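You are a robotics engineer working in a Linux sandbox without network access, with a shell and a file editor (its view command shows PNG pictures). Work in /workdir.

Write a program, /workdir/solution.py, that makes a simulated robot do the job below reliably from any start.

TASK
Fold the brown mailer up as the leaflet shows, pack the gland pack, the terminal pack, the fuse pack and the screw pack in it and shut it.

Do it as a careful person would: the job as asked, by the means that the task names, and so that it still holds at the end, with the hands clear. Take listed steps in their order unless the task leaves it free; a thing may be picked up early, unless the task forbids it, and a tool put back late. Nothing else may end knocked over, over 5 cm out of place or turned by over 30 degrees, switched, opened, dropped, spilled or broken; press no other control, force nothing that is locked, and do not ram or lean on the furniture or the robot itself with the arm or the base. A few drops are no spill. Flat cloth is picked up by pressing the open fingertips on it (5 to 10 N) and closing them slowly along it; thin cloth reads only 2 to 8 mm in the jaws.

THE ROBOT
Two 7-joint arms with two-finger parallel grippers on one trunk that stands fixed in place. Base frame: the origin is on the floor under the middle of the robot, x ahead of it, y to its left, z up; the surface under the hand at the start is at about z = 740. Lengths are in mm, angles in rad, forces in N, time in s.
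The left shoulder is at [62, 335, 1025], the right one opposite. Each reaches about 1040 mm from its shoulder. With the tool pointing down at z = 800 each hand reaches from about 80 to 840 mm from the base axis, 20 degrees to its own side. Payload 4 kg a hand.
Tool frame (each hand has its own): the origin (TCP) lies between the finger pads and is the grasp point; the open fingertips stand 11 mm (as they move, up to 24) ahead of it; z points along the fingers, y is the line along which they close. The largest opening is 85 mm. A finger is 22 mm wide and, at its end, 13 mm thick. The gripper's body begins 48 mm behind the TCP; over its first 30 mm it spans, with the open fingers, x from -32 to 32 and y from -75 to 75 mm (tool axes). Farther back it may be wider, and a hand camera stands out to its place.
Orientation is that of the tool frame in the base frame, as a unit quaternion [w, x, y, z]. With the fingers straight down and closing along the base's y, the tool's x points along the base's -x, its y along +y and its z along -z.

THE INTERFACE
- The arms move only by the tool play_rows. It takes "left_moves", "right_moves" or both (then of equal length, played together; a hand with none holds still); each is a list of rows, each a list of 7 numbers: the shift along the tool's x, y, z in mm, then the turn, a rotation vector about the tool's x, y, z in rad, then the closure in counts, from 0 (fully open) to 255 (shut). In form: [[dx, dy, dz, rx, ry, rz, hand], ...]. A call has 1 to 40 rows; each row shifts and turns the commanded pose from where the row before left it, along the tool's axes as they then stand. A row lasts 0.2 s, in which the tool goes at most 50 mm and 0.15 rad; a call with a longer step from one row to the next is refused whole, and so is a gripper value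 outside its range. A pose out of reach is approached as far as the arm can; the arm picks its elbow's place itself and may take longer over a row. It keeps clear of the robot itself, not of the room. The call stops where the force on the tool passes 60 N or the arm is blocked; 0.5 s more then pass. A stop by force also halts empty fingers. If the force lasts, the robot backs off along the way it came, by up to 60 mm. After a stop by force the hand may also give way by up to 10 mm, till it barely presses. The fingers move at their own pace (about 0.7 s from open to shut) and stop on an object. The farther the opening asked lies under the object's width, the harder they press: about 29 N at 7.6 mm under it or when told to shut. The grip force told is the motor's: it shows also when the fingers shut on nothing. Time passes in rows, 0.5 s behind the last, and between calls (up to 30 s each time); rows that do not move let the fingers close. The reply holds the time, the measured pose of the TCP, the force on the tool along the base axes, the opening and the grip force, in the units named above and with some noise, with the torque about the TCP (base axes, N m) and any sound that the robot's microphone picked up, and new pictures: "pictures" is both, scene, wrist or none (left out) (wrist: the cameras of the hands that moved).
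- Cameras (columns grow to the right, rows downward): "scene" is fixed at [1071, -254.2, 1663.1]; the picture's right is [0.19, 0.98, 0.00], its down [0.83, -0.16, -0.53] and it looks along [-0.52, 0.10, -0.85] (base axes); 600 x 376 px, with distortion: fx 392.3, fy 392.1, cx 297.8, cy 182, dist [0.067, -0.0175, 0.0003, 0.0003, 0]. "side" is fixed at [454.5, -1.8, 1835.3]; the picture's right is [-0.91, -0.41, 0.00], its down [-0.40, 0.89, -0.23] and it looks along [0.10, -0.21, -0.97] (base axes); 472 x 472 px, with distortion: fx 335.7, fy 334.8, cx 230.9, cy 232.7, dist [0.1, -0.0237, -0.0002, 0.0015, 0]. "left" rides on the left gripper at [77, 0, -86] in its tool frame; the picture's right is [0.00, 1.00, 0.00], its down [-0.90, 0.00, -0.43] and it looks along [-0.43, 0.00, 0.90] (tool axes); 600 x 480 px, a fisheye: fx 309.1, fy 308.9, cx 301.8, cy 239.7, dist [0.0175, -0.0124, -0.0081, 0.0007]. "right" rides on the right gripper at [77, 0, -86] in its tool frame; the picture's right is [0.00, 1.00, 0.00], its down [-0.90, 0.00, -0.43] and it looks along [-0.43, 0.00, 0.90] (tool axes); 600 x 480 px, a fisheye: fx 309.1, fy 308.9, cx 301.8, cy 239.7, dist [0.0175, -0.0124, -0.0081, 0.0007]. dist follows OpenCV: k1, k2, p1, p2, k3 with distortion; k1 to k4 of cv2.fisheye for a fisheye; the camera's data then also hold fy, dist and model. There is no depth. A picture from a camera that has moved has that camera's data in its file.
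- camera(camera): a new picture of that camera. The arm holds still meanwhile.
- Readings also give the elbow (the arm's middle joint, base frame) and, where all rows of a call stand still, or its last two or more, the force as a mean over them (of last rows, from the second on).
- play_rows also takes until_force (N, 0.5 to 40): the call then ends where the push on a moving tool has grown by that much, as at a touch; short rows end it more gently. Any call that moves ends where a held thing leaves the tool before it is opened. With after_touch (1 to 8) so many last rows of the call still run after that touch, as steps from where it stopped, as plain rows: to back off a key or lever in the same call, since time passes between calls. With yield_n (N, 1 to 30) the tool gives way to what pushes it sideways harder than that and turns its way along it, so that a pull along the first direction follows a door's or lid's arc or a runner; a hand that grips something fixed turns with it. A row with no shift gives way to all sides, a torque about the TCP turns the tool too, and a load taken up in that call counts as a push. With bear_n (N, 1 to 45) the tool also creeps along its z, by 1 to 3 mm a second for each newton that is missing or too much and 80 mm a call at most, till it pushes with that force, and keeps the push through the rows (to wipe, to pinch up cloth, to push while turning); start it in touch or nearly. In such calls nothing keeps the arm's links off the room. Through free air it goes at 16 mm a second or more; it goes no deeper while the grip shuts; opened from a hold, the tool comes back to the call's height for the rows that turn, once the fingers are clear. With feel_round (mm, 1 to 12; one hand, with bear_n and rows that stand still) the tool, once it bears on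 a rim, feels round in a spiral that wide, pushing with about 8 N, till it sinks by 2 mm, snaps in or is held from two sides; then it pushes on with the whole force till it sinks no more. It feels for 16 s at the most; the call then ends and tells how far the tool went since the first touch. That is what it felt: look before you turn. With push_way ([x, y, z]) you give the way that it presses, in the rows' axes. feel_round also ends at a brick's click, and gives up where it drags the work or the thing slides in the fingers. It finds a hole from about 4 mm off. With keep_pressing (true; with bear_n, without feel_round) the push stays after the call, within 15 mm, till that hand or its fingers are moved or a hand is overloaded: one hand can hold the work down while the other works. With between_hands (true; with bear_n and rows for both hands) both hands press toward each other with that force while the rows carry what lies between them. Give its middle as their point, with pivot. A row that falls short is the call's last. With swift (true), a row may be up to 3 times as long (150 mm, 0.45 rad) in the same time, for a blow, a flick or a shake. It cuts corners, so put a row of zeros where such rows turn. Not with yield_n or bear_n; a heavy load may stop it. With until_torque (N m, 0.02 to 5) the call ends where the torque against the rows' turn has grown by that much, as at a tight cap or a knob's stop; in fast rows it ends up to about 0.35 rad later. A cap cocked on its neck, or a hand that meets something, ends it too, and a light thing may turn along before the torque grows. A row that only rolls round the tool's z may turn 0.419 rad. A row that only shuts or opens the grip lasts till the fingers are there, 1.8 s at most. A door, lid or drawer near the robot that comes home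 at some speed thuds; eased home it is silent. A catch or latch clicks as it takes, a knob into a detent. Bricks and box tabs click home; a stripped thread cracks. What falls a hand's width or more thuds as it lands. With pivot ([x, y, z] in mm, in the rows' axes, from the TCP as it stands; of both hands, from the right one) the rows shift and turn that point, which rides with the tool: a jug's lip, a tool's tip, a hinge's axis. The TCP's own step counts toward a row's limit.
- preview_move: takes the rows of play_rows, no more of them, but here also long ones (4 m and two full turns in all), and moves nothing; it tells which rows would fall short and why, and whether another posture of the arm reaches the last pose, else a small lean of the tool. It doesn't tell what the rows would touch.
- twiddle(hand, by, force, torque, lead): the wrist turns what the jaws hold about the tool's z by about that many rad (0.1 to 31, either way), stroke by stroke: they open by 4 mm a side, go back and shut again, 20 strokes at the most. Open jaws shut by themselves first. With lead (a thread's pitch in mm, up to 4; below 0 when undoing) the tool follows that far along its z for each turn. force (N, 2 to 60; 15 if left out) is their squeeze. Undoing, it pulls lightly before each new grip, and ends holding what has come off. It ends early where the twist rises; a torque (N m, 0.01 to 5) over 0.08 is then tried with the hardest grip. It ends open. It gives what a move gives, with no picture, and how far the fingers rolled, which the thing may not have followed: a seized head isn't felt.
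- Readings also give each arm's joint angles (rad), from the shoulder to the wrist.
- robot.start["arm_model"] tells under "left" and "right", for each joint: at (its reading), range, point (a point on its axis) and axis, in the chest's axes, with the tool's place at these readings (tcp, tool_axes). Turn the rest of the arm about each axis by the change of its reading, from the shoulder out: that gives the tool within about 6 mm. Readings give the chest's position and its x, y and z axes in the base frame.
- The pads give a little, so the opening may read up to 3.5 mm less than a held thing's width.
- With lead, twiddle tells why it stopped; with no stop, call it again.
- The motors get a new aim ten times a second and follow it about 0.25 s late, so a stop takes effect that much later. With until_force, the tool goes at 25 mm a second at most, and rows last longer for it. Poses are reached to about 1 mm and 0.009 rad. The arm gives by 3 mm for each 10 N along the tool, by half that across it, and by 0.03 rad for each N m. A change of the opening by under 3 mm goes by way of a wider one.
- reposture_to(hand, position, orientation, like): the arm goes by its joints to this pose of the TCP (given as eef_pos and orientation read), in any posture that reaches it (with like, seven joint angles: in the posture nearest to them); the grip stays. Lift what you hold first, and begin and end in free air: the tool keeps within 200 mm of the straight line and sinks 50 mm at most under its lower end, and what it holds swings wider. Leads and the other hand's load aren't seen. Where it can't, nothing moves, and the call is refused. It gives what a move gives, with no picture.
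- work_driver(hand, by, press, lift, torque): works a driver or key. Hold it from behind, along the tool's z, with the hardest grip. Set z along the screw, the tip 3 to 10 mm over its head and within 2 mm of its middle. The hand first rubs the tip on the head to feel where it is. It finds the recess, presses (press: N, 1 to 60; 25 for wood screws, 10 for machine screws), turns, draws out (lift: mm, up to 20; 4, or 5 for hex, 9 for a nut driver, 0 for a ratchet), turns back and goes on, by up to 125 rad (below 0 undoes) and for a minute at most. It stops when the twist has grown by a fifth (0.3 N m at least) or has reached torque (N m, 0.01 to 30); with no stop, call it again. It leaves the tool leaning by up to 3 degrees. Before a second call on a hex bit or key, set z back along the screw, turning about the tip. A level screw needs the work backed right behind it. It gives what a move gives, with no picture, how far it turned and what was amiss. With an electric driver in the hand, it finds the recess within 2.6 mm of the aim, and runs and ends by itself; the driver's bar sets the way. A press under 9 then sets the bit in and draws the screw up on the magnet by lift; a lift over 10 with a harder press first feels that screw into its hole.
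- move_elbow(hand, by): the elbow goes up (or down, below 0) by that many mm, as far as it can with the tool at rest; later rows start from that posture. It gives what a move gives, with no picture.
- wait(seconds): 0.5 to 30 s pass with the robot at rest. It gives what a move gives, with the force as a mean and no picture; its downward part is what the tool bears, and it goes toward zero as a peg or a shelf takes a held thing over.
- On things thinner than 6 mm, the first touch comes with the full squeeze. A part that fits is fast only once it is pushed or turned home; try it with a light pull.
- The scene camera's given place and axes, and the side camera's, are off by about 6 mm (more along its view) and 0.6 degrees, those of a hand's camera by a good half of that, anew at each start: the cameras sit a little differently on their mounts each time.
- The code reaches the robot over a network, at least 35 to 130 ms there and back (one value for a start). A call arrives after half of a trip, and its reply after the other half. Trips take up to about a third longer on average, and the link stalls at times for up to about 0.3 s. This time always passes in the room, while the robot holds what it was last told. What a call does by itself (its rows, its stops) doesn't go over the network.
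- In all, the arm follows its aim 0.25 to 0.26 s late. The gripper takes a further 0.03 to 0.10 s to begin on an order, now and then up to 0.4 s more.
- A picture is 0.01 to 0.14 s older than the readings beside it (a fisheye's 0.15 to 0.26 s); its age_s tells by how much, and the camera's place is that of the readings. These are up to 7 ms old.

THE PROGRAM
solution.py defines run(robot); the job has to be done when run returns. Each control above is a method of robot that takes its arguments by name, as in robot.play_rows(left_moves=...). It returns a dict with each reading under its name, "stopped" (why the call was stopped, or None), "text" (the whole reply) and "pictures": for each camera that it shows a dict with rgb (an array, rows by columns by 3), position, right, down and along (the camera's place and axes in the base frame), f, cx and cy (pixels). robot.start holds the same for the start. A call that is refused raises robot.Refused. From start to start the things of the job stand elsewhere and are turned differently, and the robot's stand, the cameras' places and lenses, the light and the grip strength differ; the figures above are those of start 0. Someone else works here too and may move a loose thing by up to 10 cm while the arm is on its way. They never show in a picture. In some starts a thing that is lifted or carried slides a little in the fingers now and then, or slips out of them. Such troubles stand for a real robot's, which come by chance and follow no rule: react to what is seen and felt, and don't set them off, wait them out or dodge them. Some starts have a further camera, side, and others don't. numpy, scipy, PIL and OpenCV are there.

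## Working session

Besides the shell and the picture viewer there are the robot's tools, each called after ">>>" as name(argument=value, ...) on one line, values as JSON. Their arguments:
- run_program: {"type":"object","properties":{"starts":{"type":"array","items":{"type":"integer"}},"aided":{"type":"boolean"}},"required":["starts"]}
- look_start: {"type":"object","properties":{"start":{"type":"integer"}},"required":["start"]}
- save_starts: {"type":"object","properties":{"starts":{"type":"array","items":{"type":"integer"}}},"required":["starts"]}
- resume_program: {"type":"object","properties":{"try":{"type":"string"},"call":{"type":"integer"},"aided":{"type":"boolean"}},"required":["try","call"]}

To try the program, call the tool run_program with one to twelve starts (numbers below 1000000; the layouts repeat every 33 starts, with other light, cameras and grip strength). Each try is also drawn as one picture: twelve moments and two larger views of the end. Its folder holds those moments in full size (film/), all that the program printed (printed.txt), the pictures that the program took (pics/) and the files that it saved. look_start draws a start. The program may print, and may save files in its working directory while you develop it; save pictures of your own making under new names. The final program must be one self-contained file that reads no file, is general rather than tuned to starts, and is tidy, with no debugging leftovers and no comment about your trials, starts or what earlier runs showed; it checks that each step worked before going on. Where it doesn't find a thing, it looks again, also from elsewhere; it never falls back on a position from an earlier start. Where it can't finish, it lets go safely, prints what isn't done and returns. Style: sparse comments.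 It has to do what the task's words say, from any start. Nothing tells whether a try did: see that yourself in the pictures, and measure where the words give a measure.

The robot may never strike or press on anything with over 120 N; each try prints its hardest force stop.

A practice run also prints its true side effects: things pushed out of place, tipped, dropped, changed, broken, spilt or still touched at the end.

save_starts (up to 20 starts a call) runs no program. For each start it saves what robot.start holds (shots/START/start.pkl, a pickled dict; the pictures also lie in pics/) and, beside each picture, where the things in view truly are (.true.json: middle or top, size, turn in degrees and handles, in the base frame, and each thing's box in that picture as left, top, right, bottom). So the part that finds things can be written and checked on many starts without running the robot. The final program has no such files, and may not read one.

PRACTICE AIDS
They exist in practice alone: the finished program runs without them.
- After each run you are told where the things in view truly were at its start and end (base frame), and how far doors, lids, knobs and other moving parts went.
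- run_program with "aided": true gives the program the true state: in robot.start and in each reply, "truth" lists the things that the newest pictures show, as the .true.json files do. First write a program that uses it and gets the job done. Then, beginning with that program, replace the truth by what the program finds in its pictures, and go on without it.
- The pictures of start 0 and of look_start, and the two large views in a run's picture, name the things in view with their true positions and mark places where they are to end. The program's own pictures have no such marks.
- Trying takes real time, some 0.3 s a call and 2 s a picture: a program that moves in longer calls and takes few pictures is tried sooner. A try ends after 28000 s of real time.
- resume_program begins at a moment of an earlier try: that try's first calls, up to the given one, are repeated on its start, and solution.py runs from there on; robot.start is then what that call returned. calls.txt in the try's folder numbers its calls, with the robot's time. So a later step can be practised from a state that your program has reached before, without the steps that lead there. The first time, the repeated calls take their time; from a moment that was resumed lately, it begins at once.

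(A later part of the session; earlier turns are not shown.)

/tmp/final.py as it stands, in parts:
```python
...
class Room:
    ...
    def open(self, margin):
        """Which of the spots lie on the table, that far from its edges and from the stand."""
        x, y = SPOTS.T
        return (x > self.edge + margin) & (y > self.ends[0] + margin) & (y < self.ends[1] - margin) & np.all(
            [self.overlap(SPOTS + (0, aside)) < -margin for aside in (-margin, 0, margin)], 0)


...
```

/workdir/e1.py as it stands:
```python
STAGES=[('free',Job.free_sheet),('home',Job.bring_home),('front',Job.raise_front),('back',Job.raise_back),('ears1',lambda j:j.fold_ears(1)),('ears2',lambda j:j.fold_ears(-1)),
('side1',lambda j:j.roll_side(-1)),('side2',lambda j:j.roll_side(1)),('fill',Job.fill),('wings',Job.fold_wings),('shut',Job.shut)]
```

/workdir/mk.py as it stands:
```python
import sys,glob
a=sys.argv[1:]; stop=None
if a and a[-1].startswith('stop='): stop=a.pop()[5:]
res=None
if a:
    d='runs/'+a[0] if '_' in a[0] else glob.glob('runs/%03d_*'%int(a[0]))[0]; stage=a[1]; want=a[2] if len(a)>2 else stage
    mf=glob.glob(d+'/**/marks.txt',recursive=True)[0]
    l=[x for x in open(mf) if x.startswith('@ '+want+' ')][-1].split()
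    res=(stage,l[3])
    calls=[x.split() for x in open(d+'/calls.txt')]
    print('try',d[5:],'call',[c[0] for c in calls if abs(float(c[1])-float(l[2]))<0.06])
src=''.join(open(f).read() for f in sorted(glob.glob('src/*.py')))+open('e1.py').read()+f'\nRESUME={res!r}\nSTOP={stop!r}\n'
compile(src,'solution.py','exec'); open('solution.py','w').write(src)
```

```bash
cd /workdir && ls runs/080_start49 runs/080_start54; ls runs/080_start49/pics | wc -l; ls runs/080_start49/film; head -c 1500 runs/080_start49/calls.txt
```

```text
runs/080_start49:
calls.txt
film
film.png
pics
printed.txt
solution.py

runs/080_start54:
calls.txt
film
film.png
pics
printed.txt
solution.py
470
00_0s.png
01_66s.png
02_143s.png
03_312s.png
04_462s.png
05_510s.png
06_569s.png
07_619s.png
08_746s.png
09_860s.png
10_927s.png
11_990s.png
1 5.9 s play_rows
2 6.8 s move_elbow
3 7.6 s move_elbow
4 8.8 s play_rows
5 11.8 s play_rows
6 11.9 s camera
7 12.0 s camera
8 14.6 s play_rows
9 17.6 s play_rows
10 17.6 s camera
11 17.8 s camera
12 17.9 s camera
13 18.0 s camera
14 24.9 s play_rows
15 28.1 s play_rows
16 28.2 s camera
17 30.0 s play_rows
18 31.0 s play_rows
19 32.5 s play_rows
20 34.6 s play_rows
21 36.0 s play_rows
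22 38.4 s play_rows
23 39.2 s play_rows
24 40.7 s play_rows
25 40.8 s camera
26 42.5 s play_rows
27 42.5 s camera
28 44.3 s play_rows
29 45.1 s play_rows
30 46.5 s play_rows
31 47.9 s play_rows
32 49.5 s play_rows
33 51.9 s play_rows
34 52.7 s play_rows
35 54.2 s play_rows
36 54.3 s camera
37 56.1 s play_rows
38 57.0 s play_rows
39 58.5 s play_rows
40 59.9 s play_rows
41 61.5 s play_rows
42 63.9 s play_rows
43 65.8 s play_rows
44 67.8 s play_rows
45 67.8 s camera
46 69.7 s play_rows
47 70.7 s play_rows
48 72.1 s play_rows
49 74.0 s play_rows
50 74.8 s play_rows
51 76.7 s play_rows
52 78.3 s play_rows
53 80.6 s play_rows
54 81.4 s play_rows
55 83.1 s play_rows
56 83.2 s camera
57 84.8 s play_rows
58 85.7 s play_rows
59 87.2 s play_rows
60 89.1 s play_rows
61 90.0 s play_rows
62 91.5 s play_rows
63 92.9 s play_rows
64 95.0 s play_rows
65 95.8 s play_rows
66 97.6 s play_rows
67 97.7 s camera
68 99.6 s play_rows
69 99.7 s camera
70 101.1 s play_rows
71 102.1 s play_rows
72 103.5 s play_rows
73 105.4 s play_rows
74 106.3 s play_rows
75 107.3 s play_rows
76 108.7 s play_rows
77 110.3 s play_rows
78 11
```

View /workdir/runs/080_start49/film.png

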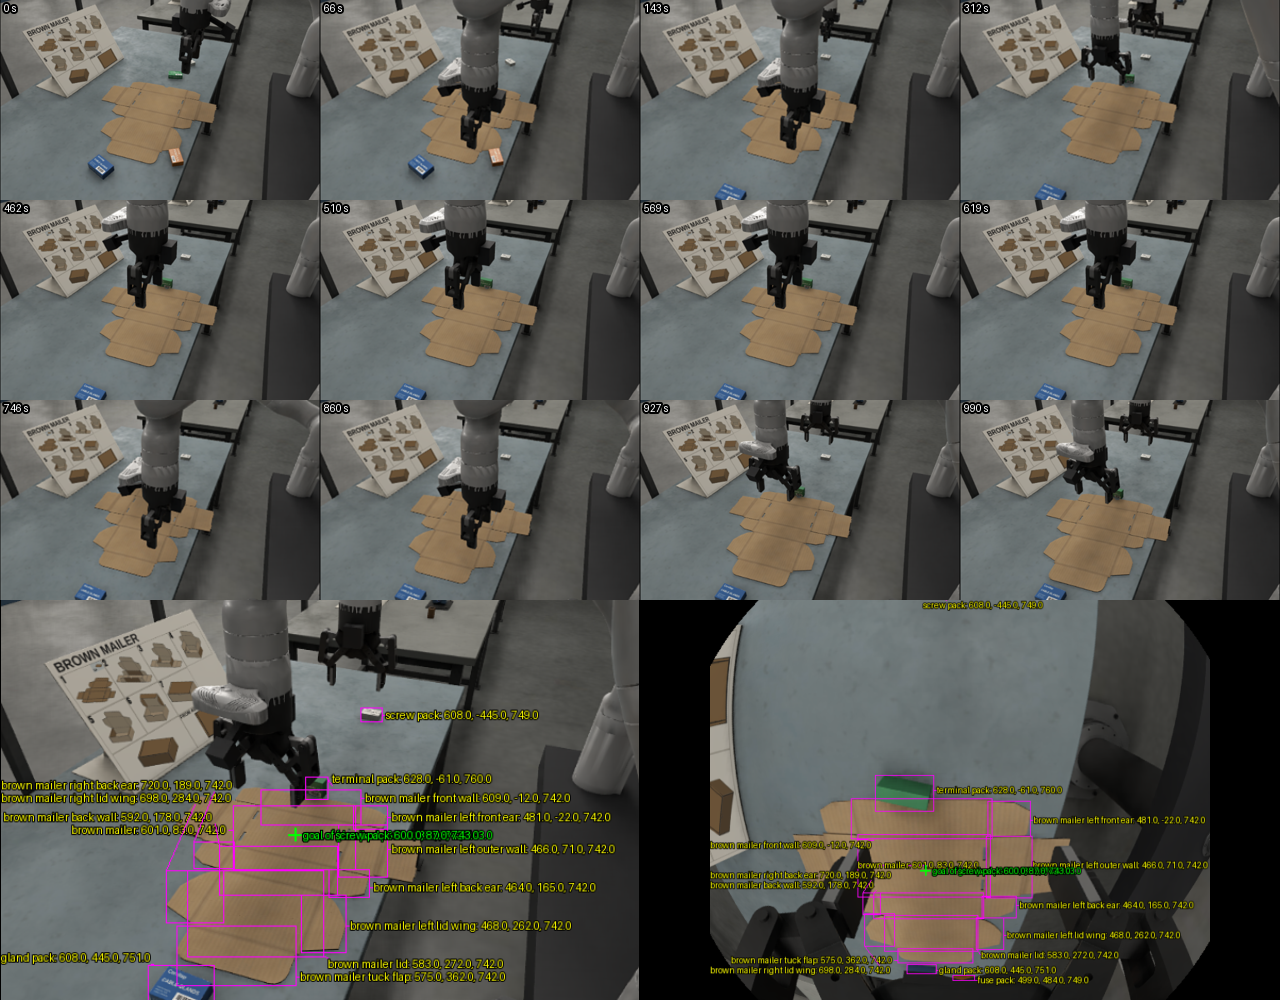

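View /workdir/runs/080_start54/film.png

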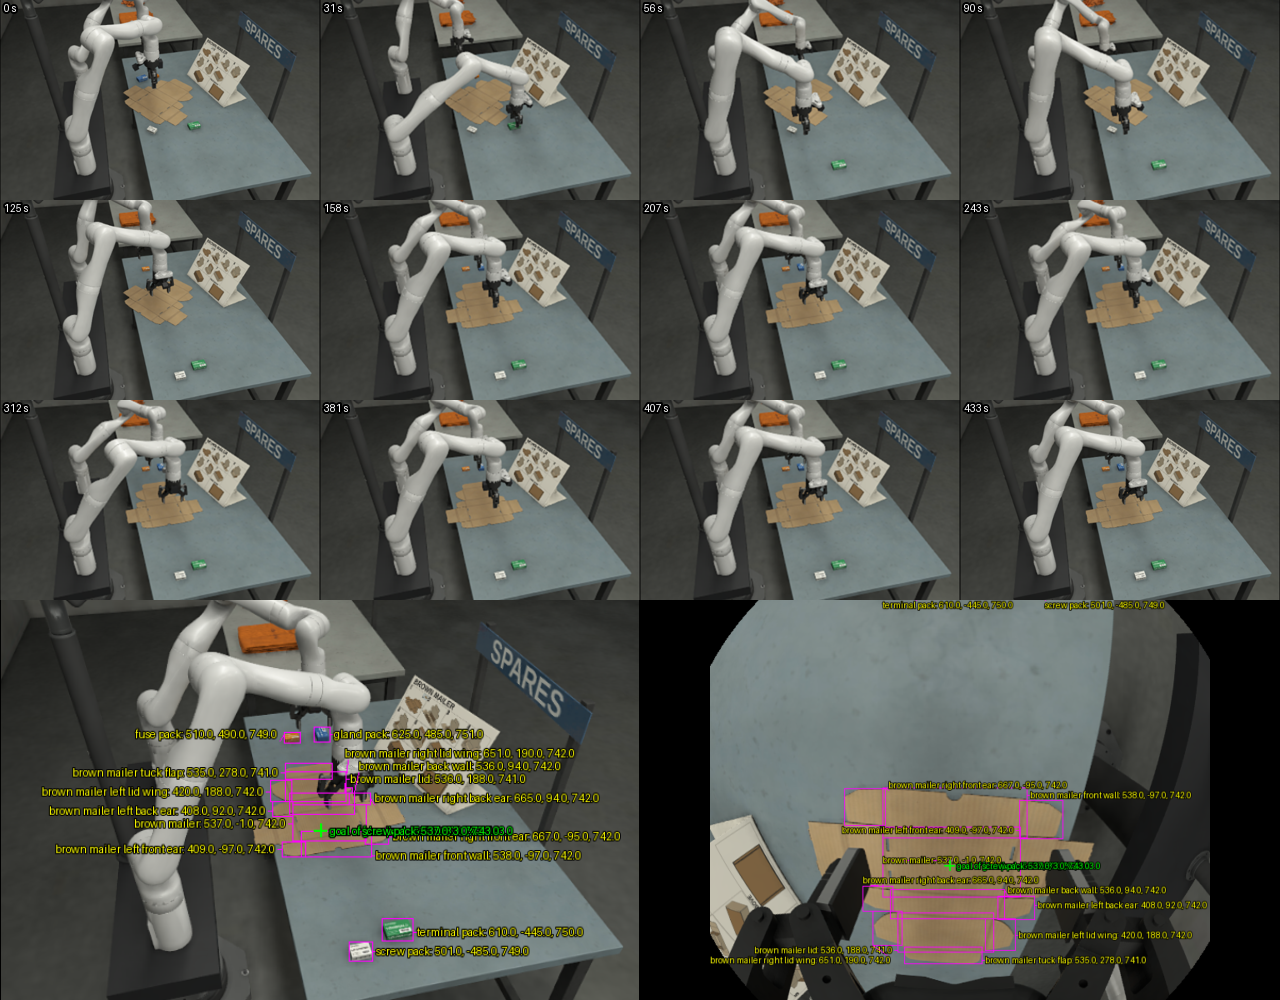

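```bash
cd /workdir && cp solution.py final_080.py && python3 mk.py stop=front && ls runs/080_start49/pics | head -50 | tr '\n' ' '
```

```text
000_left.json 000_left.png 000_right.json 000_right.png 000_scene.json 000_scene.png 000_side.json 000_side.png 008_left.json 008_left.png 009_right.json 009_right.png 013_left.json 013_left.png 014_right.json 014_right.png 015_scene.json 015_scene.png 016_side.json 016_side.png 020_right.json 020_right.png 031_right.json 031_right.png 034_right.json 034_right.png 045_right.json 045_right.png 056_left.json 056_left.png 069_left.json 069_left.png 083_left.json 083_left.png 085_left.json 085_left.png 100_left.json 100_left.png 114_right.json 114_right.png 128_left.json 128_left.png 129_right.json 129_right.png 133_left.json 133_left.png 134_right.json 134_right.png 135_scene.json 135_scene.png 
```

>>> run_program(starts=[49,54,59,62,64,65], aided=true)

```text
start 49: the program ran to its end; ended at 156 s after 106 calls; force stops 0; side effects: none; picture: runs/081_start49/film.png
truly, at the start (base frame, mm): brown mailer middle [599.0, -20.0, 741.0], turned 4.0 degrees; gland pack middle [636.0, 352.0, 751.0], turned 162.0 degrees; brown mailer inside top [598.0, -16.0, 743.0], turned 4.0 degrees; terminal pack middle [600.0, -247.0, 750.0], turned -162.0 degrees; fuse pack middle [436.0, 231.0, 749.0], turned 123.0 degrees; screw pack middle [569.0, -397.0, 749.0], turned -37.0 degrees; brown mailer left front ear middle [477.0, -124.0, 741.0], turned to -0.0 degrees (shut 90.0, open 0.0); brown mailer front wall middle [606.0, -115.0, 741.0], turned to 0.0 degrees (shut 90.0, open 0.0); brown mailer left lid wing middle [470.0, 162.0, 741.0], turned to 0.0 degrees (shut 90.0, open 0.0); brown mailer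 left outer wall middle [464.0, -30.0, 741.0], turned to -0.0 degrees (shut 90.0, open 0.0); brown mailer left back ear middle [464.0, 64.0, 741.0], turned to 0.0 degrees (shut 90.0, open 0.0); brown mailer left wall top middle [429.0, -33.0, 741.0], turned to -0.0 degrees (shut 90.0, open 0.0); brown mailer left inner wall middle [395.0, -35.0, 741.0], turned to -0.0 degrees (shut 90.0, open 0.0); brown mailer lid middle [585.0, 169.0, 741.0], turned to 0.0 degrees (shut 90.0, open 0.0); brown mailer back wall middle [592.0, 75.0, 741.0], turned to -0.0 degrees (shut 90.0, open 0.0); brown mailer tuck flap middle [579.0, 259.0, 741.0], turned to -0.0 degrees (shut 90.0, open 0.0)
truly, at the end (base frame, mm): brown mailer middle [508.0, -2.0, 742.0], turned 91.0 degrees; gland pack middle [609.0, 444.0, 751.0], turned 180.0 degrees; brown mailer inside top [504.0, -2.0, 743.0], turned 91.0 degrees; terminal pack middle [634.0, -495.0, 750.0], turned -180.0 degrees; fuse pack middle [499.0, 485.0, 749.0], turned -179.0 degrees; screw pack middle [611.0, -380.0, 749.0], turned 0.0 degrees; brown mailer right inner wall middle [506.0, 202.0, 742.0], turned to -0.0 degrees (shut 90.0, open 0.0); brown mailer right wall top middle [506.0, 167.0, 742.0], turned to 0.5 degrees (shut 90.0, open 0.0); brown mailer left inner wall middle [510.0, -207.0, 742.0], turned to -0.0 degrees (shut 90.0, open 0.0); brown mailer left wall top middle [509.0, -172.0, 742.0], turned to 0.5 degrees (shut 90.0, open 0.0); brown mailer right outer wall middle [506.0, 133.0, 742.0], turned to 0.0 degrees (shut 90.0, open 0.0); brown mailer left outer wall middle [509.0, -137.0, 742.0], turned to -0.0 degrees (shut 90.0, open 0.0); brown mailer left back ear middle [415.0, -132.0, 742.0], turned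 to 0.1 degrees (shut 90.0, open 0.0); brown mailer right back ear middle [412.0, 125.0, 742.0], turned to 0.6 degrees (shut 90.0, open 0.0); brown mailer right front ear middle [601.0, 127.0, 742.0], turned to 0.1 degrees (shut 90.0, open 0.0); brown mailer left front ear middle [603.0, -130.0, 742.0], turned to 0.7 degrees (shut 90.0, open 0.0)
truly, parts that move: brown mailer left front ear turns from 90 (shut) to 0 (open) degrees: -0 at the start, -0 to 0.7 on the way, 0.7 at the end; brown mailer front wall turns from 90 (shut) to 0 (open) degrees: 0 at the start, 0 to 0 on the way, 0 at the end; brown mailer left lid wing turns from 90 (shut) to 0 (open) degrees: 0 at the start, 0 to 0 on the way, 0 at the end; brown mailer left outer wall turns from 90 (shut) to 0 (open) degrees: -0 at the start, -0 to -0 on the way, -0 at the end; brown mailer left back ear turns from 90 (shut) to 0 (open) degrees: 0 at the start, 0 to 0.1 on the way, 0.1 at the end; brown mailer left wall top turns from 90 (shut) to 0 (open) degrees: -0 at the start, -0 to 0.5 on the way, 0.5 at the end; brown mailer left inner wall turns from 90 (shut) to 0 (open) degrees: -0 at the start, -0 to -0 on the way, -0 at the end; brown mailer lid turns from 90 (shut) to 0 (open) degrees: 0 at the start, 0 to 0 on the way, 0 at the end
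AGAIN stopped in row 8 (left hand): the held thing left the tool; the commanded pose is now the measured one t70
reached front

start 54: the program ran to its end; ended at 436 s after 280 calls; force stops 0; side effects: none; picture: runs/081_start54/film.png
truly, at the start (base frame, mm): brown mailer middle [487.0, 82.0, 741.0], turned -56.0 degrees; gland pack middle [461.0, 369.0, 751.0], turned 17.0 degrees; brown mailer inside top [491.0, 84.0, 743.0], turned -56.0 degrees; terminal pack middle [675.0, -175.0, 750.0], turned 4.0 degrees; fuse pack middle [561.0, 390.0, 749.0], turned -65.0 degrees; screw pack middle [429.0, -153.0, 749.0], turned -43.0 degrees; brown mailer left back ear middle [493.0, 241.0, 741.0], turned to 0.0 degrees (shut 90.0, open 0.0); brown mailer right front ear middle [482.0, -77.0, 741.0], turned to -0.0 degrees (shut 90.0, open 0.0); brown mailer left wall top middle [392.0, 222.0, 741.0], turned to 0.0 degrees (shut 90.0, open 0.0); brown mailer left outer wall middle [411.0, 194.0, 741.0], turned to 0.0 degrees (shut 90.0, open 0.0); brown mailer left inner wall middle [372.0, 251.0, 741.0], turned to 0.0 degrees (shut 90.0, open 0.0); brown mailer left lid wing middle [580.0, 285.0, 741.0], turned to 0.0 degrees (shut 90.0, open 0.0); brown mailer right outer wall middle [563.0, -29.0, 741.0], turned to 0.0 degrees (shut 90.0, open 0.0); brown mailer front wall middle [409.0, 28.0, 741.0], turned to 0.0 degrees (shut 90.0, open 0.0); brown mailer right wall top middle [583.0, -58.0, 741.0], turned to 0.0 degrees (shut 90.0, open 0.0); brown mailer back wall middle [566.0, 136.0, 741.0], turned to -0.0 degrees (shut 90.0, open 0.0)
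truly, at the end (base frame, mm): brown mailer middle [538.0, 1.0, 742.0], turned 0.0 degrees; gland pack middle [627.0, 486.0, 751.0], turned 0.0 degrees; brown mailer inside top [538.0, 5.0, 743.0], turned 0.0 degrees; terminal pack middle [610.0, -444.0, 750.0], turned 0.0 degrees; fuse pack middle [509.0, 490.0, 749.0], turned 0.0 degrees; screw pack middle [495.0, -485.0, 749.0], turned 0.0 degrees; brown mailer lid middle [538.0, 190.0, 742.0], turned to 0.0 degrees (shut 90.0, open 0.0); brown mailer tuck flap middle [538.0, 281.0, 742.0], turned to 0.0 degrees (shut 90.0, open 0.0); brown mailer back wall middle [538.0, 97.0, 742.0], turned to -0.0 degrees (shut 90.0, open 0.0); brown mailer front wall middle [538.0, -94.0, 742.0], turned to 0.0 degrees (shut 90.0, open 0.0); brown mailer left lid wing middle [423.0, 192.0, 742.0], turned to 0.0 degrees (shut 90.0, open 0.0); brown mailer right lid wing middle [654.0, 192.0, 742.0], turned to 0.0 degrees (shut 90.0, open 0.0); brown mailer left back ear middle [410.0, 95.0, 742.0], turned to 0.1 degrees (shut 90.0, open 0.0); brown mailer left front ear middle [410.0, -93.0, 742.0], turned to 0.0 degrees (shut 90.0, open 0.0); brown mailer right back ear middle [667.0, 95.0, 742.0], turned to 0.0 degrees (shut 90.0, open 0.0); brown mailer right front ear middle [667.0, -93.0, 742.0], turned to 0.2 degrees (shut 90.0, open 0.0)
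truly, parts that move: brown mailer left back ear turns from 90 (shut) to 0 (open) degrees: 0 at the start, 0 to 0.1 on the way, 0.1 at the end; brown mailer right front ear turns from 90 (shut) to 0 (open) degrees: -0 at the start, -0 to 0.2 on the way, 0.2 at the end; brown mailer left wall top turns from 90 (shut) to 0 (open) degrees: 0 at the start, 0 to 0.3 on the way, 0.3 at the end; brown mailer left outer wall turns from 90 (shut) to 0 (open) degrees: 0 at the start, 0 to 0 on the way, -0 at the end; brown mailer left inner wall turns from 90 (shut) to 0 (open) degrees: 0 at the start, 0 to 0 on the way, -0 at the end; brown mailer left lid wing turns from 90 (shut) to 0 (open) degrees: 0 at the start, 0 to 0 on the way, 0 at the end; brown mailer right outer wall turns from 90 (shut) to 0 (open) degrees: 0 at the start, 0 to 0 on the way, -0 at the end; brown mailer front wall turns from 90 (shut) to 0 (open) degrees: 0 at the start, 0 to 0 on the way, 0 at the end
AGAIN stopped in row 9 (right hand): the held thing left the tool; the commanded pose is now the measured one t88
AGAIN the left hand fell short by 50 mm and 17 degrees t172
AGAIN the left hand fell short by 52 mm and 18 degrees t195
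AGAIN the left hand fell short by 48 mm and 15 degrees t217
AGAIN the left hand fell short by 54 mm and 18 degrees t240
AGAIN the left hand fell short by 54 mm and 18 degrees t262
AGAIN the left hand fell short by 53 mm and 18 degrees t284
AGAIN the left hand fell short by 53 mm and 18 degrees t306
AGAIN the left hand fell short by 54 mm and 19 degrees t330
AGAIN the left hand fell short by 53 mm and 18 degrees t353
AGAIN the left hand fell short by 55 mm and 19 degrees t376
AGAIN the left hand fell short by 54 mm and 18 degrees t398
AGAIN the left hand fell short by 54 mm and 19 degrees t422
TROUBLE in home the sheet couldn't be brought before the robot

start 59: the program ran to its end; ended at 183 s after 116 calls; force stops 0; side effects: none; picture: runs/081_start59/film.png
truly, at the start (base frame, mm): brown mailer middle [559.0, -3.0, 741.0], turned -87.0 degrees; gland pack middle [658.0, 256.0, 751.0], turned 76.0 degrees; brown mailer inside top [563.0, -3.0, 743.0], turned -87.0 degrees; terminal pack middle [720.0, -285.0, 750.0], turned 37.0 degrees; fuse pack middle [457.0, 219.0, 749.0], turned 143.0 degrees; screw pack middle [498.0, -364.0, 749.0], turned 169.0 degrees; brown mailer right inner wall middle [568.0, -207.0, 742.0], turned to 0.0 degrees (shut 90.0, open 0.0); brown mailer right wall top middle [567.0, -173.0, 742.0], turned to 0.0 degrees (shut 90.0, open 0.0); brown mailer right front ear middle [471.0, -136.0, 742.0], turned to -0.0 degrees (shut 90.0, open 0.0); brown mailer right outer wall middle [565.0, -138.0, 742.0], turned to 0.0 degrees (shut 90.0, open 0.0); brown mailer left front ear middle [459.0, 121.0, 742.0], turned to 0.0 degrees (shut 90.0, open 0.0); brown mailer right back ear middle [659.0, -127.0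, 741.0], turned to 0.0 degrees (shut 90.0, open 0.0); brown mailer left wall top middle [552.0, 167.0, 742.0], turned to 0.0 degrees (shut 90.0, open 0.0); brown mailer front wall middle [464.0, -7.0, 742.0], turned to 0.0 degrees (shut 90.0, open 0.0); brown mailer left outer wall middle [553.0, 132.0, 741.0], turned to 0.0 degrees (shut 90.0, open 0.0); brown mailer left inner wall middle [550.0, 201.0, 742.0], turned to 0.0 degrees (shut 90.0, open 0.0)
truly, at the end (base frame, mm): brown mailer middle [505.0, -2.0, 742.0], turned 90.0 degrees; gland pack middle [608.0, 445.0, 751.0], turned 0.0 degrees; brown mailer inside top [501.0, -2.0, 743.0], turned 90.0 degrees; terminal pack middle [720.0, -285.0, 750.0], turned 37.0 degrees; fuse pack middle [498.0, 484.0, 749.0], turned 180.0 degrees; screw pack middle [609.0, -447.0, 749.0], turned -180.0 degrees; brown mailer left inner wall middle [505.0, -206.0, 742.0], turned to 0.0 degrees (shut 90.0, open 0.0); brown mailer right inner wall middle [506.0, 202.0, 742.0], turned to 0.0 degrees (shut 90.0, open 0.0); brown mailer left wall top middle [505.0, -172.0, 742.0], turned to 0.4 degrees (shut 90.0, open 0.0); brown mailer right wall top middle [506.0, 168.0, 742.0], turned to 0.2 degrees (shut 90.0, open 0.0); brown mailer left outer wall middle [505.0, -137.0, 742.0], turned to -0.0 degrees (shut 90.0, open 0.0); brown mailer right outer wall middle [506.0, 133.0, 742.0], turned to -0.0 degrees (shut 90.0, open 0.0); brown mailer left back ear middle [411.0, -131.0, 742.0], turned to 0.1 degrees (shut 90.0, open 0.0); brown mailer right back ear middle [412.0, 127.0, 742.0], turned to 0.6 degrees (shut 90.0, open 0.0); brown mailer left front ear middle [599.0, -131.0, 742.0], turned to 0.0 degrees (shut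 90.0, open 0.0); brown mailer right front ear middle [600.0, 126.0, 742.0], turned to 0.0 degrees (shut 90.0, open 0.0)
truly, parts that move: brown mailer right inner wall turns from 90 (shut) to 0 (open) degrees: 0 at the start, 0 to 0 on the way, 0 at the end; brown mailer right wall top turns from 90 (shut) to 0 (open) degrees: 0 at the start, 0 to 0.2 on the way, 0.2 at the end; brown mailer right front ear turns from 90 (shut) to 0 (open) degrees: -0 at the start, -0 to -0 on the way, 0 at the end; brown mailer right outer wall turns from 90 (shut) to 0 (open) degrees: 0 at the start, 0 to 0 on the way, -0 at the end; brown mailer left front ear turns from 90 (shut) to 0 (open) degrees: 0 at the start, 0 to 0.1 on the way, 0 at the end; brown mailer right back ear turns from 90 (shut) to 0 (open) degrees: 0 at the start, 0 to 0.6 on the way, 0.6 at the end; brown mailer left wall top turns from 90 (shut) to 0 (open) degrees: 0 at the start, 0 to 0.4 on the way, 0.4 at the end; brown mailer front wall turns from 90 (shut) to 0 (open) degrees: 0 at the start, 0 to 0 on the way, 0 at the end
AGAIN stopped in row 8 (left hand): the held thing left the tool; the commanded pose is now the measured one t55
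reached front

start 62: the program ran to its end; ended at 173 s after 103 calls; force stops 0; side effects: none; picture: runs/081_start62/film.png
truly, at the start (base frame, mm): brown mailer middle [459.0, -112.0, 741.0], turned -116.0 degrees; gland pack middle [624.0, 220.0, 751.0], turned 60.0 degrees; brown mailer inside top [462.0, -113.0, 743.0], turned -116.0 degrees; terminal pack middle [470.0, -451.0, 750.0], turned 80.0 degrees; fuse pack middle [514.0, 272.0, 749.0], turned -58.0 degrees; screw pack middle [376.0, -399.0, 749.0], turned -139.0 degrees; brown mailer left front ear middle [430.0, 45.0, 741.0], turned to -0.0 degrees (shut 90.0, open 0.0); brown mailer left outer wall middle [517.0, 10.0, 741.0], turned to 0.0 degrees (shut 90.0, open 0.0); brown mailer left wall top middle [533.0, 41.0, 741.0], turned to 0.0 degrees (shut 90.0, open 0.0); brown mailer left inner wall middle [548.0, 72.0, 741.0], turned to 0.0 degrees (shut 90.0, open 0.0); brown mailer right back ear middle [487.0, -269.0, 741.0], turned to 0.0 degrees (shut 90.0, open 0.0); brown mailer front wall middle [373.0, -70.0, 741.0], turned to 0.0 degrees (shut 90.0, open 0.0); brown mailer right outer wall middle [400.0, -233.0, 741.0], turned to 0.0 degrees (shut 90.0, open 0.0); brown mailer right wall top middle [385.0, -265.0, 741.0], turned to 0.0 degrees (shut 90.0, open 0.0); brown mailer left back ear middle [599.0, -37.0, 741.0], turned to 0.0 degrees (shut 90.0, open 0.0); brown mailer right inner wall middle [370.0, -295.0, 741.0], turned to 0.0 degrees (shut 90.0, open 0.0)
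truly, at the end (base frame, mm): brown mailer middle [506.0, -1.0, 742.0], turned 91.0 degrees; gland pack middle [611.0, 446.0, 751.0], turned 0.0 degrees; brown mailer inside top [502.0, -1.0, 743.0], turned 91.0 degrees; terminal pack middle [611.0, -449.0, 750.0], turned 0.0 degrees; fuse pack middle [501.0, 485.0, 749.0], turned 0.0 degrees; screw pack middle [376.0, -399.0, 749.0], turned -139.0 degrees; brown mailer left inner wall middle [509.0, -205.0, 742.0], turned to 0.1 degrees (shut 90.0, open 0.0); brown mailer right inner wall middle [503.0, 204.0, 742.0], turned to 0.1 degrees (shut 90.0, open 0.0); brown mailer left wall top middle [508.0, -170.0, 742.0], turned to -0.0 degrees (shut 90.0, open 0.0); brown mailer right wall top middle [503.0, 169.0, 742.0], turned to -0.0 degrees (shut 90.0, open 0.0); brown mailer left outer wall middle [508.0, -136.0, 742.0], turned to 0.0 degrees (shut 90.0, open 0.0); brown mailer right outer wall middle [504.0, 134.0, 742.0], turned to -0.0 degrees (shut 90.0, open 0.0); brown mailer left back ear middle [413.0, -131.0, 742.0], turned to 0.1 degrees (shut 90.0, open 0.0); brown mailer right back ear middle [410.0, 127.0, 742.0], turned to 0.9 degrees (shut 90.0, open 0.0); brown mailer right front ear middle [598.0, 129.0, 742.0], turned to 0.0 degrees (shut 90.0, open 0.0); brown mailer left front ear middle [602.0, -128.0, 742.0], turned to 0.1 degrees (shut 90.0, open 0.0)
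truly, parts that move: brown mailer left front ear turns from 90 (shut) to 0 (open) degrees: -0 at the start, -0 to 0.1 on the way, 0.1 at the end; brown mailer left outer wall turns from 90 (shut) to 0 (open) degrees: 0 at the start, 0 to 0 on the way, 0 at the end; brown mailer left wall top turns from 90 (shut) to 0 (open) degrees: 0 at the start, -0.1 to 0 on the way, -0 at the end; brown mailer left inner wall turns from 90 (shut) to 0 (open) degrees: 0 at the start, 0 to 0.1 on the way, 0.1 at the end; brown mailer right back ear turns from 90 (shut) to 0 (open) degrees: 0 at the start, 0 to 0.9 on the way, 0.9 at the end; brown mailer front wall turns from 90 (shut) to 0 (open) degrees: 0 at the start, 0 to 0.1 on the way, 0 at the end; brown mailer right outer wall turns from 90 (shut) to 0 (open) degrees: 0 at the start, 0 to 0 on the way, -0 at the end; brown mailer right wall top turns from 90 (shut) to 0 (open) degrees: 0 at the start, -0.1 to 0 on the way, -0 at the end
reached front

start 64: the program ran to its end; ended at 211 s after 137 calls; force stops 0; side effects: none; picture: runs/081_start64/film.png
truly, at the start (base frame, mm): brown mailer middle [574.0, 14.0, 741.0], turned -127.0 degrees; gland pack middle [589.0, 244.0, 751.0], turned -168.0 degrees; brown mailer inside top [577.0, 12.0, 743.0], turned -127.0 degrees; terminal pack middle [640.0, -319.0, 750.0], turned 57.0 degrees; fuse pack middle [479.0, 359.0, 749.0], turned -130.0 degrees; screw pack middle [403.0, -239.0, 749.0], turned 13.0 degrees; brown mailer right back ear middle [571.0, -145.0, 741.0], turned to 0.0 degrees (shut 90.0, open 0.0); brown mailer right wall top middle [471.0, -121.0, 741.0], turned to 0.0 degrees (shut 90.0, open 0.0); brown mailer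 right inner wall middle [450.0, -149.0, 741.0], turned to 0.0 degrees (shut 90.0, open 0.0); brown mailer right outer wall middle [492.0, -93.0, 741.0], turned to 0.0 degrees (shut 90.0, open 0.0); brown mailer left front ear middle [577.0, 173.0, 741.0], turned to -0.0 degrees (shut 90.0, open 0.0); brown mailer right lid wing middle [656.0, -193.0, 741.0], turned to 0.0 degrees (shut 90.0, open 0.0); brown mailer front wall middle [498.0, 72.0, 741.0], turned to 0.0 degrees (shut 90.0, open 0.0); brown mailer right front ear middle [421.0, -31.0, 741.0], turned to -0.0 degrees (shut 90.0, open 0.0); brown mailer back wall middle [650.0, -44.0, 741.0], turned to -0.0 degrees (shut 90.0, open 0.0); brown mailer left outer wall middle [655.0, 121.0, 741.0], turned to 0.0 degrees (shut 90.0, open 0.0)
truly, at the end (base frame, mm): brown mailer middle [503.0, 2.0, 742.0], turned 90.0 degrees; gland pack middle [609.0, 444.0, 751.0], turned -180.0 degrees; brown mailer inside top [499.0, 2.0, 743.0], turned 90.0 degrees; terminal pack middle [610.0, -445.0, 750.0], turned 0.0 degrees; fuse pack middle [498.0, 486.0, 749.0], turned 180.0 degrees; screw pack middle [499.0, -484.0, 749.0], turned 0.0 degrees; brown mailer right inner wall middle [503.0, 206.0, 742.0], turned to 0.1 degrees (shut 90.0, open 0.0); brown mailer right wall top middle [503.0, 172.0, 742.0], turned to 0.1 degrees (shut 90.0, open 0.0); brown mailer left inner wall middle [503.0, -202.0, 742.0], turned to 0.1 degrees (shut 90.0, open 0.0); brown mailer left wall top middle [503.0, -168.0, 742.0], turned to 0.1 degrees (shut 90.0, open 0.0); brown mailer right outer wall middle [503.0, 137.0, 741.0], turned to -0.0 degrees (shut 90.0, open 0.0); brown mailer left outer wall middle [503.0, -133.0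, 741.0], turned to -0.0 degrees (shut 90.0, open 0.0); brown mailer right back ear middle [408.0, 130.0, 742.0], turned to 0.0 degrees (shut 90.0, open 0.0); brown mailer right front ear middle [597.0, 130.0, 742.0], turned to 0.0 degrees (shut 90.0, open 0.0); brown mailer left back ear middle [408.0, -127.0, 742.0], turned to 0.1 degrees (shut 90.0, open 0.0); brown mailer left front ear middle [597.0, -127.0, 742.0], turned to 0.4 degrees (shut 90.0, open 0.0)
truly, parts that move: brown mailer right back ear turns from 90 (shut) to 0 (open) degrees: 0 at the start, 0 to 0.2 on the way, 0 at the end; brown mailer right wall top turns from 90 (shut) to 0 (open) degrees: 0 at the start, 0 to 0.2 on the way, 0.1 at the end; brown mailer right inner wall turns from 90 (shut) to 0 (open) degrees: 0 at the start, 0 to 0.1 on the way, 0.1 at the end; brown mailer right outer wall turns from 90 (shut) to 0 (open) degrees: 0 at the start, -0.1 to 0 on the way, -0 at the end; brown mailer left front ear turns from 90 (shut) to 0 (open) degrees: -0 at the start, -0 to 0.4 on the way, 0.4 at the end; brown mailer right lid wing turns from 90 (shut) to 0 (open) degrees: 0 at the start, 0 to 0.1 on the way, 0.1 at the end; brown mailer front wall turns from 90 (shut) to 0 (open) degrees: 0 at the start, 0 to 0.2 on the way, 0 at the end; brown mailer right front ear turns from 90 (shut) to 0 (open) degrees: -0 at the start, -0 to 0.2 on the way, 0 at the end
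reached front

start 65: the program ran to its end; ended at 129 s after 81 calls; force stops 0; side effects: none; picture: runs/081_start65/film.png
truly, at the start (base frame, mm): brown mailer middle [607.0, -107.0, 741.0], turned 144.0 degrees; gland pack middle [526.0, 218.0, 751.0], turned 72.0 degrees; brown mailer inside top [604.0, -110.0, 743.0], turned 144.0 degrees; terminal pack middle [755.0, -335.0, 750.0], turned -36.0 degrees; fuse pack middle [655.0, 141.0, 749.0], turned 129.0 degrees; screw pack middle [709.0, -462.0, 749.0], turned 140.0 degrees; brown mailer lid middle [497.0, -261.0, 741.0], turned to 0.0 degrees (shut 90.0, open 0.0); brown mailer tuck flap middle [444.0, -335.0, 741.0], turned to -0.0 degrees (shut 90.0, open 0.0); brown mailer right lid wing middle [402.0, -195.0, 741.0], turned to 0.0 degrees (shut 90.0, open 0.0); brown mailer back wall middle [551.0, -185.0, 741.0], turned to -0.0 degrees (shut 90.0, open 0.0); brown mailer left lid wing middle [590.0, -329.0, 741.0], turned to 0.0 degrees (shut 90.0, open 0.0); brown mailer right back ear middle [447.0, -109.0, 741.0], turned to 0.0 degrees (shut 90.0, open 0.0); brown mailer left back ear middle [657.0, -258.0, 741.0], turned to 0.0 degrees (shut 90.0, open 0.0); brown mailer right inner wall middle [441.0, 12.0, 741.0], turned to 0.0 degrees (shut 90.0, open 0.0); brown mailer right wall top middle [468.0, -8.0, 741.0], turned to 0.0 degrees (shut 90.0, open 0.0); brown mailer right front ear middle [557.0, 45.0, 741.0], turned to -0.0 degrees (shut 90.0, open 0.0)
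truly, at the end (base frame, mm): brown mailer middle [504.0, 1.0, 742.0], turned 91.0 degrees; gland pack middle [611.0, 444.0, 751.0], turned 0.0 degrees; brown mailer inside top [500.0, 1.0, 743.0], turned 91.0 degrees; terminal pack middle [595.0, -484.0, 750.0], turned 0.0 degrees; fuse pack middle [693.0, 365.0, 749.0], turned -180.0 degrees; screw pack middle [709.0, -462.0, 749.0], turned 140.0 degrees; brown mailer left inner wall middle [507.0, -203.0, 742.0], turned to 0.1 degrees (shut 90.0, open 0.0); brown mailer left wall top middle [507.0, -169.0, 742.0], turned to 0.1 degrees (shut 90.0, open 0.0); brown mailer right inner wall middle [500.0, 205.0, 742.0], turned to -0.0 degrees (shut 90.0, open 0.0); brown mailer right wall top middle [501.0, 171.0, 742.0], turned to 0.2 degrees (shut 90.0, open 0.0); brown mailer left outer wall middle [506.0, -134.0, 742.0], turned to -0.1 degrees (shut 90.0, open 0.0); brown mailer right outer wall middle [501.0, 136.0, 742.0], turned to -0.1 degrees (shut 90.0, open 0.0); brown mailer left back ear middle [412.0, -129.0, 742.0], turned to 0.1 degrees (shut 90.0, open 0.0); brown mailer right front ear middle [596.0, 132.0, 742.0], turned to -0.1 degrees (shut 90.0, open 0.0); brown mailer left front ear middle [600.0, -126.0, 742.0], turned to 0.1 degrees (shut 90.0, open 0.0); brown mailer right back ear middle [407.0, 128.0, 742.0], turned to 0.1 degrees (shut 90.0, open 0.0)
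truly, parts that move: brown mailer lid turns from 90 (shut) to 0 (open) degrees: 0 at the start, 0 to 0 on the way, 0 at the end; brown mailer tuck flap turns from 90 (shut) to 0 (open) degrees: -0 at the start, -0 to -0 on the way, -0 at the end; brown mailer right lid wing turns from 90 (shut) to 0 (open) degrees: 0 at the start, 0 to 0 on the way, 0 at the end; brown mailer back wall turns from 90 (shut) to 0 (open) degrees: -0 at the start, -0 to -0 on the way, 0 at the end; brown mailer left lid wing turns from 90 (shut) to 0 (open) degrees: 0 at the start, 0 to 0.1 on the way, 0.1 at the end; brown mailer right back ear turns from 90 (shut) to 0 (open) degrees: 0 at the start, 0 to 0.1 on the way, 0.1 at the end; brown mailer left back ear turns from 90 (shut) to 0 (open) degrees: 0 at the start, 0 to 0.1 on the way, 0.1 at the end; brown mailer right inner wall turns from 90 (shut) to 0 (open) degrees: 0 at the start, 0 to 0 on the way, -0 at the end
reached front
```

```bash
cd /workdir; find runs/081_start54 -name log.txt | xargs -I{} sh -c 'grep -n -E "ROOM|down|squeeze|carried|AGAIN|glance" {} | cut -c1-260 | head -30; tail -2 {}'; sed -n 95,125p runs/081_start54/calls.txt | tr '\n' ';'
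```

```text
4:ROOM 350 [-610  695] 800 -59.0
16:AGAIN stopped in row 9 (right hand): the held thing left the tool; the commanded pose is now the measured one t88  | 487,82,741 y-56 t0 | (-233.5 116.5 195.4) (0.2 0.6 -0.3) | (-475.6 -310.7 14.7) (-0.1 -0.3 0.3)
22:ROOM 350 [-610  695] 800 -59.0
24:SEE glance t141 (487.1 81.3 304.4) err (0.1 -0.7 0.4) n666 res0.17 u(0.2 0.2 0.0)  | true 
25:down t144  | 487,82,741 y-56 t0 | (-184.2 87.9 -0.3) (-1.6 -0.4 10.0) | (-183.1 -87.3 0.0) (0.7 -2.4 6.8)
26:squeeze t146  | 488,82,742 y-56 t0 | (-173.1 79.8 -0.2) (-5.4 4.5 12.1) | (-172.4 -75.2 0.0) (-3.3 -2.0 8.5)
27:carried t151  | 539,2,742 y0 t0 | (-65.3 -99.1 -0.2) (-7.2 3.0 11.0) | (-255.2 94.6 0.2) (-2.6 0.5 4.1)
30:ROOM 350 [-610  690] 800 -108.0
32:AGAIN the left hand fell short by 50 mm and 17 degrees t172  | 538,1,742 y0 t0 | (145.3 108.6 106.3) (-0.5 -0.4 0.1) | (149.5 -106.5 103.8) (-0.2 -0.6 -0.3)
35:ROOM 350 [-610  690] 800 -108.0
37:AGAIN the left hand fell short by 52 mm and 18 degrees t195  | 538,1,742 y0 t0 | (145.8 110.4 107.9) (-0.9 -0.1 0.5) | (150.0 -107.0 105.1) (-0.9 0.1 1.0)
40:ROOM 350 [-610  690] 800 -108.0
42:AGAIN the left hand fell short by 48 mm and 15 degrees t217  | 538,1,742 y0 t0 | (146.7 108.2 104.1) (-0.6 -0.1 0.0) | (165.7 -96.9 92.3) (0.6 -0.1 0.3)
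45:ROOM 350 [-615  690] 800 -109.0
47:AGAIN the left hand fell short by 54 mm and 18 degrees t240  | 538,1,742 y0 t0 | (142.9 109.2 110.0) (-0.3 0.4 -0.6) | (151.9 -106.7 104.5) (0.9 0.3 0.3)
50:ROOM 350 [-610  690] 800 -108.0
52:AGAIN the left hand fell short by 54 mm and 18 degrees t262  | 538,1,742 y0 t0 | (144.1 110.1 110.5) (0.5 -0.3 -0.3) | (150.4 -107.2 102.5) (-0.3 -0.0 0.2)
55:ROOM 350 [-610  690] 800 -108.0
57:AGAIN the left hand fell short by 53 mm and 18 degrees t284  | 538,1,742 y0 t0 | (144.4 110.0 108.4) (0.2 1.0 1.7) | (150.0 -106.2 103.8) (-0.6 0.1 -0.6)
60:ROOM 350 [-610  690] 800 -108.0
62:AGAIN the left hand fell short by 53 mm and 18 degrees t306  | 538,1,742 y0 t0 | (144.8 109.6 110.3) (0.6 -0.1 0.4) | (149.9 -107.0 103.7) (0.6 0.6 -0.2)
65:ROOM 350 [-610  690] 800 -108.0
67:AGAIN the left hand fell short by 54 mm and 19 degrees t330  | 538,1,742 y0 t0 | (144.3 110.2 110.5) (-0.1 1.1 -0.1) | (149.1 -104.8 102.9) (0.4 0.6 -0.2)
70:ROOM 350 [-610  690] 800 -108.0
72:AGAIN the left hand fell short by 53 mm and 18 degrees t353  | 538,1,742 y0 t0 | (143.9 109.6 108.3) (-0.8 0.8 0.0) | (148.2 -106.6 103.8) (0.1 0.8 -0.1)
75:ROOM 350 [-610  690] 800 -108.0
77:AGAIN the left hand fell short by 55 mm and 19 degrees t376  | 538,1,742 y0 t0 | (144.2 111.2 111.7) (0.6 -0.2 -0.1) | (148.1 -107.5 105.7) (0.6 0.0 0.9)
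80:ROOM 350 [-610  690] 800 -105.0
82:AGAIN the left hand fell short by 54 mm and 18 degrees t398  | 538,1,742 y0 t0 | (143.6 109.9 109.8) (0.4 -0.4 -1.4) | (149.8 -106.8 103.5) (1.0 -0.4 0.4)
85:ROOM 350 [-610  690] 800 -108.0
at t436  | 538,1,742 y0 t0 | (0.3 190.8 215.4) (0.3 -0.4 -0.3) | (0.1 -189.9 215.8) (0.5 -0.2 0.0)
[2.793, -0.698, 2.065, 1.447, 0.62, 1.354, -2.239] [0.246, 0.497, -0.061, 1.415, 0.035, 1.222, -1.787]
95 141.3 s camera;96 141.4 s camera;97 141.4 s camera;98 141.5 s camera;99 144.4 s play_rows;100 145.9 s play_rows;101 151.3 s play_rows;102 153.9 s play_rows;103 155.8 s play_rows;104 158.8 s play_rows;105 158.9 s camera;106 159.0 s camera;107 161.6 s play_rows;108 164.6 s play_rows;109 164.7 s camera;110 164.8 s camera;111 164.8 s camera;112 164.9 s camera;113 172.1 s play_rows;114 173.7 s play_rows;115 174.5 s play_rows;116 176.2 s play_rows;117 178.6 s play_rows;118 181.8 s play_rows;119 181.8 s camera;120 181.9 s camera;121 184.7 s play_rows;122 187.7 s play_rows;123 187.7 s camera;124 187.8 s camera;125 187.9 s camera;
```

```bash
cd /workdir && python3 -c "
from PIL import Image
ims=[Image.open('runs/080_start49/pics/%s.png'%n).resize((420,336)) for n in ('020_right','031_right','034_right','045_right','114_right','129_right')]
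W=Image.new('RGB',(1260,672))
for i,m in enumerate(ims): W.paste(m,((i%3)*420,(i//3)*336))
W.save('/tmp/a.png')"; cat kin.py | head -60
```

```text
import numpy as np,pickle
from scipy.spatial.transform import Rotation as Rot
np.set_printoptions(suppress=True,precision=2,linewidth=200)
S=pickle.load(open('/workdir/shots/0/start.pkl','rb'))
def rod(a,t):
    K=np.array([[0,-a[2],a[1]],[a[2],0,-a[0]],[-a[1],a[0],0]]); return np.eye(3)+np.sin(t)*K+(1-np.cos(t))*K@K
class Arm:
    def __init__(s,h,S=S):
        m=S['arm_model'][h]; s.at=np.array(m['at']); s.rng=np.array(m['range']); s.pt=np.array(m['point'])+[0,0,1024.7]
        s.ax=np.array(m['axis']); s.ax/=np.linalg.norm(s.ax,axis=1)[:,None]; s.tcp=np.array(m['tcp'])+[0,0,1024.7]; s.R=np.array(m['tool_axes']).T
    def fk(s,q):
        R=np.eye(3); t=np.zeros(3); P=[];A=[]
        for i in range(7):
            P.append(R@s.pt[i]+t); A.append(R@s.ax[i]); Q=rod(s.ax[i],q[i]-s.at[i])
            t=t+R@(s.pt[i]-Q@s.pt[i]); R=R@Q
        return R@s.tcp+t,R@s.R,np.array(P),np.array(A)
    def ik(s,p,R,q,ref=None,it=60):
        q=np.array(q,float); mid=s.rng.mean(1); half=np.diff(s.rng,axis=1)[:,0]/2
        for k in range(it):
            p0,R0,P,A=s.fk(q); e=np.r_[(p-p0)/300,Rot.from_matrix(R@R0.T).as_rotvec()]
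            J=np.vstack([np.cross(A,p0-P).T/300,A.T]); Ji=J.T@np.linalg.inv(J@J.T+1e-4*np.eye(6))
            g=-0.1*(q-ref) if ref is not None else 0*q
            g=g-0.3*((q-mid)/half)**9
            d=Ji@e+(np.eye(7)-Ji@J)@g*(k<it-8)
            q=np.clip(q+d*min(1,0.3/(abs(d).max()+1e-9)),s.rng[:,0],s.rng[:,1])
        return q,np.linalg.norm(e)
def tool(az,lean=0,toward=0):
    """x azimuth az (deg) when upright; the body then leans by `lean` toward azimuth `toward`"""
    a=np.radians(az); R=np.array([[np.cos(a),np.sin(a),0],[np.sin(a),-np.cos(a),0],[0,0,-1]])
    t=np.radians(toward); return rod([-np.sin(t),np.cos(t),0],np.radians(lean))@R
if __name__=='__main__':
  for h in ('left','right'):
    A=Arm(h); sg=1 if h=='left' else -1
    print(h,np.linalg.norm(np.diff(np.vstack([A.pt,A.tcp]),axis=0),axis=1))
    for x in (350,500,650):
      for lean,tw in [(0,0),(30,90),(60,90),(80,90),(30,180),(60,180),(30,0),(60,0),(30,-90)]:
        q0=A.at.copy(); q0[6]=0
        q,e=A.ik(np.array([x,sg*80,790.]),tool(0,lean,tw*sg),q0,ref=q0)
        print(x,lean,tw,q,'%.3f'%e,A.fk(q)[2][3].round())
```

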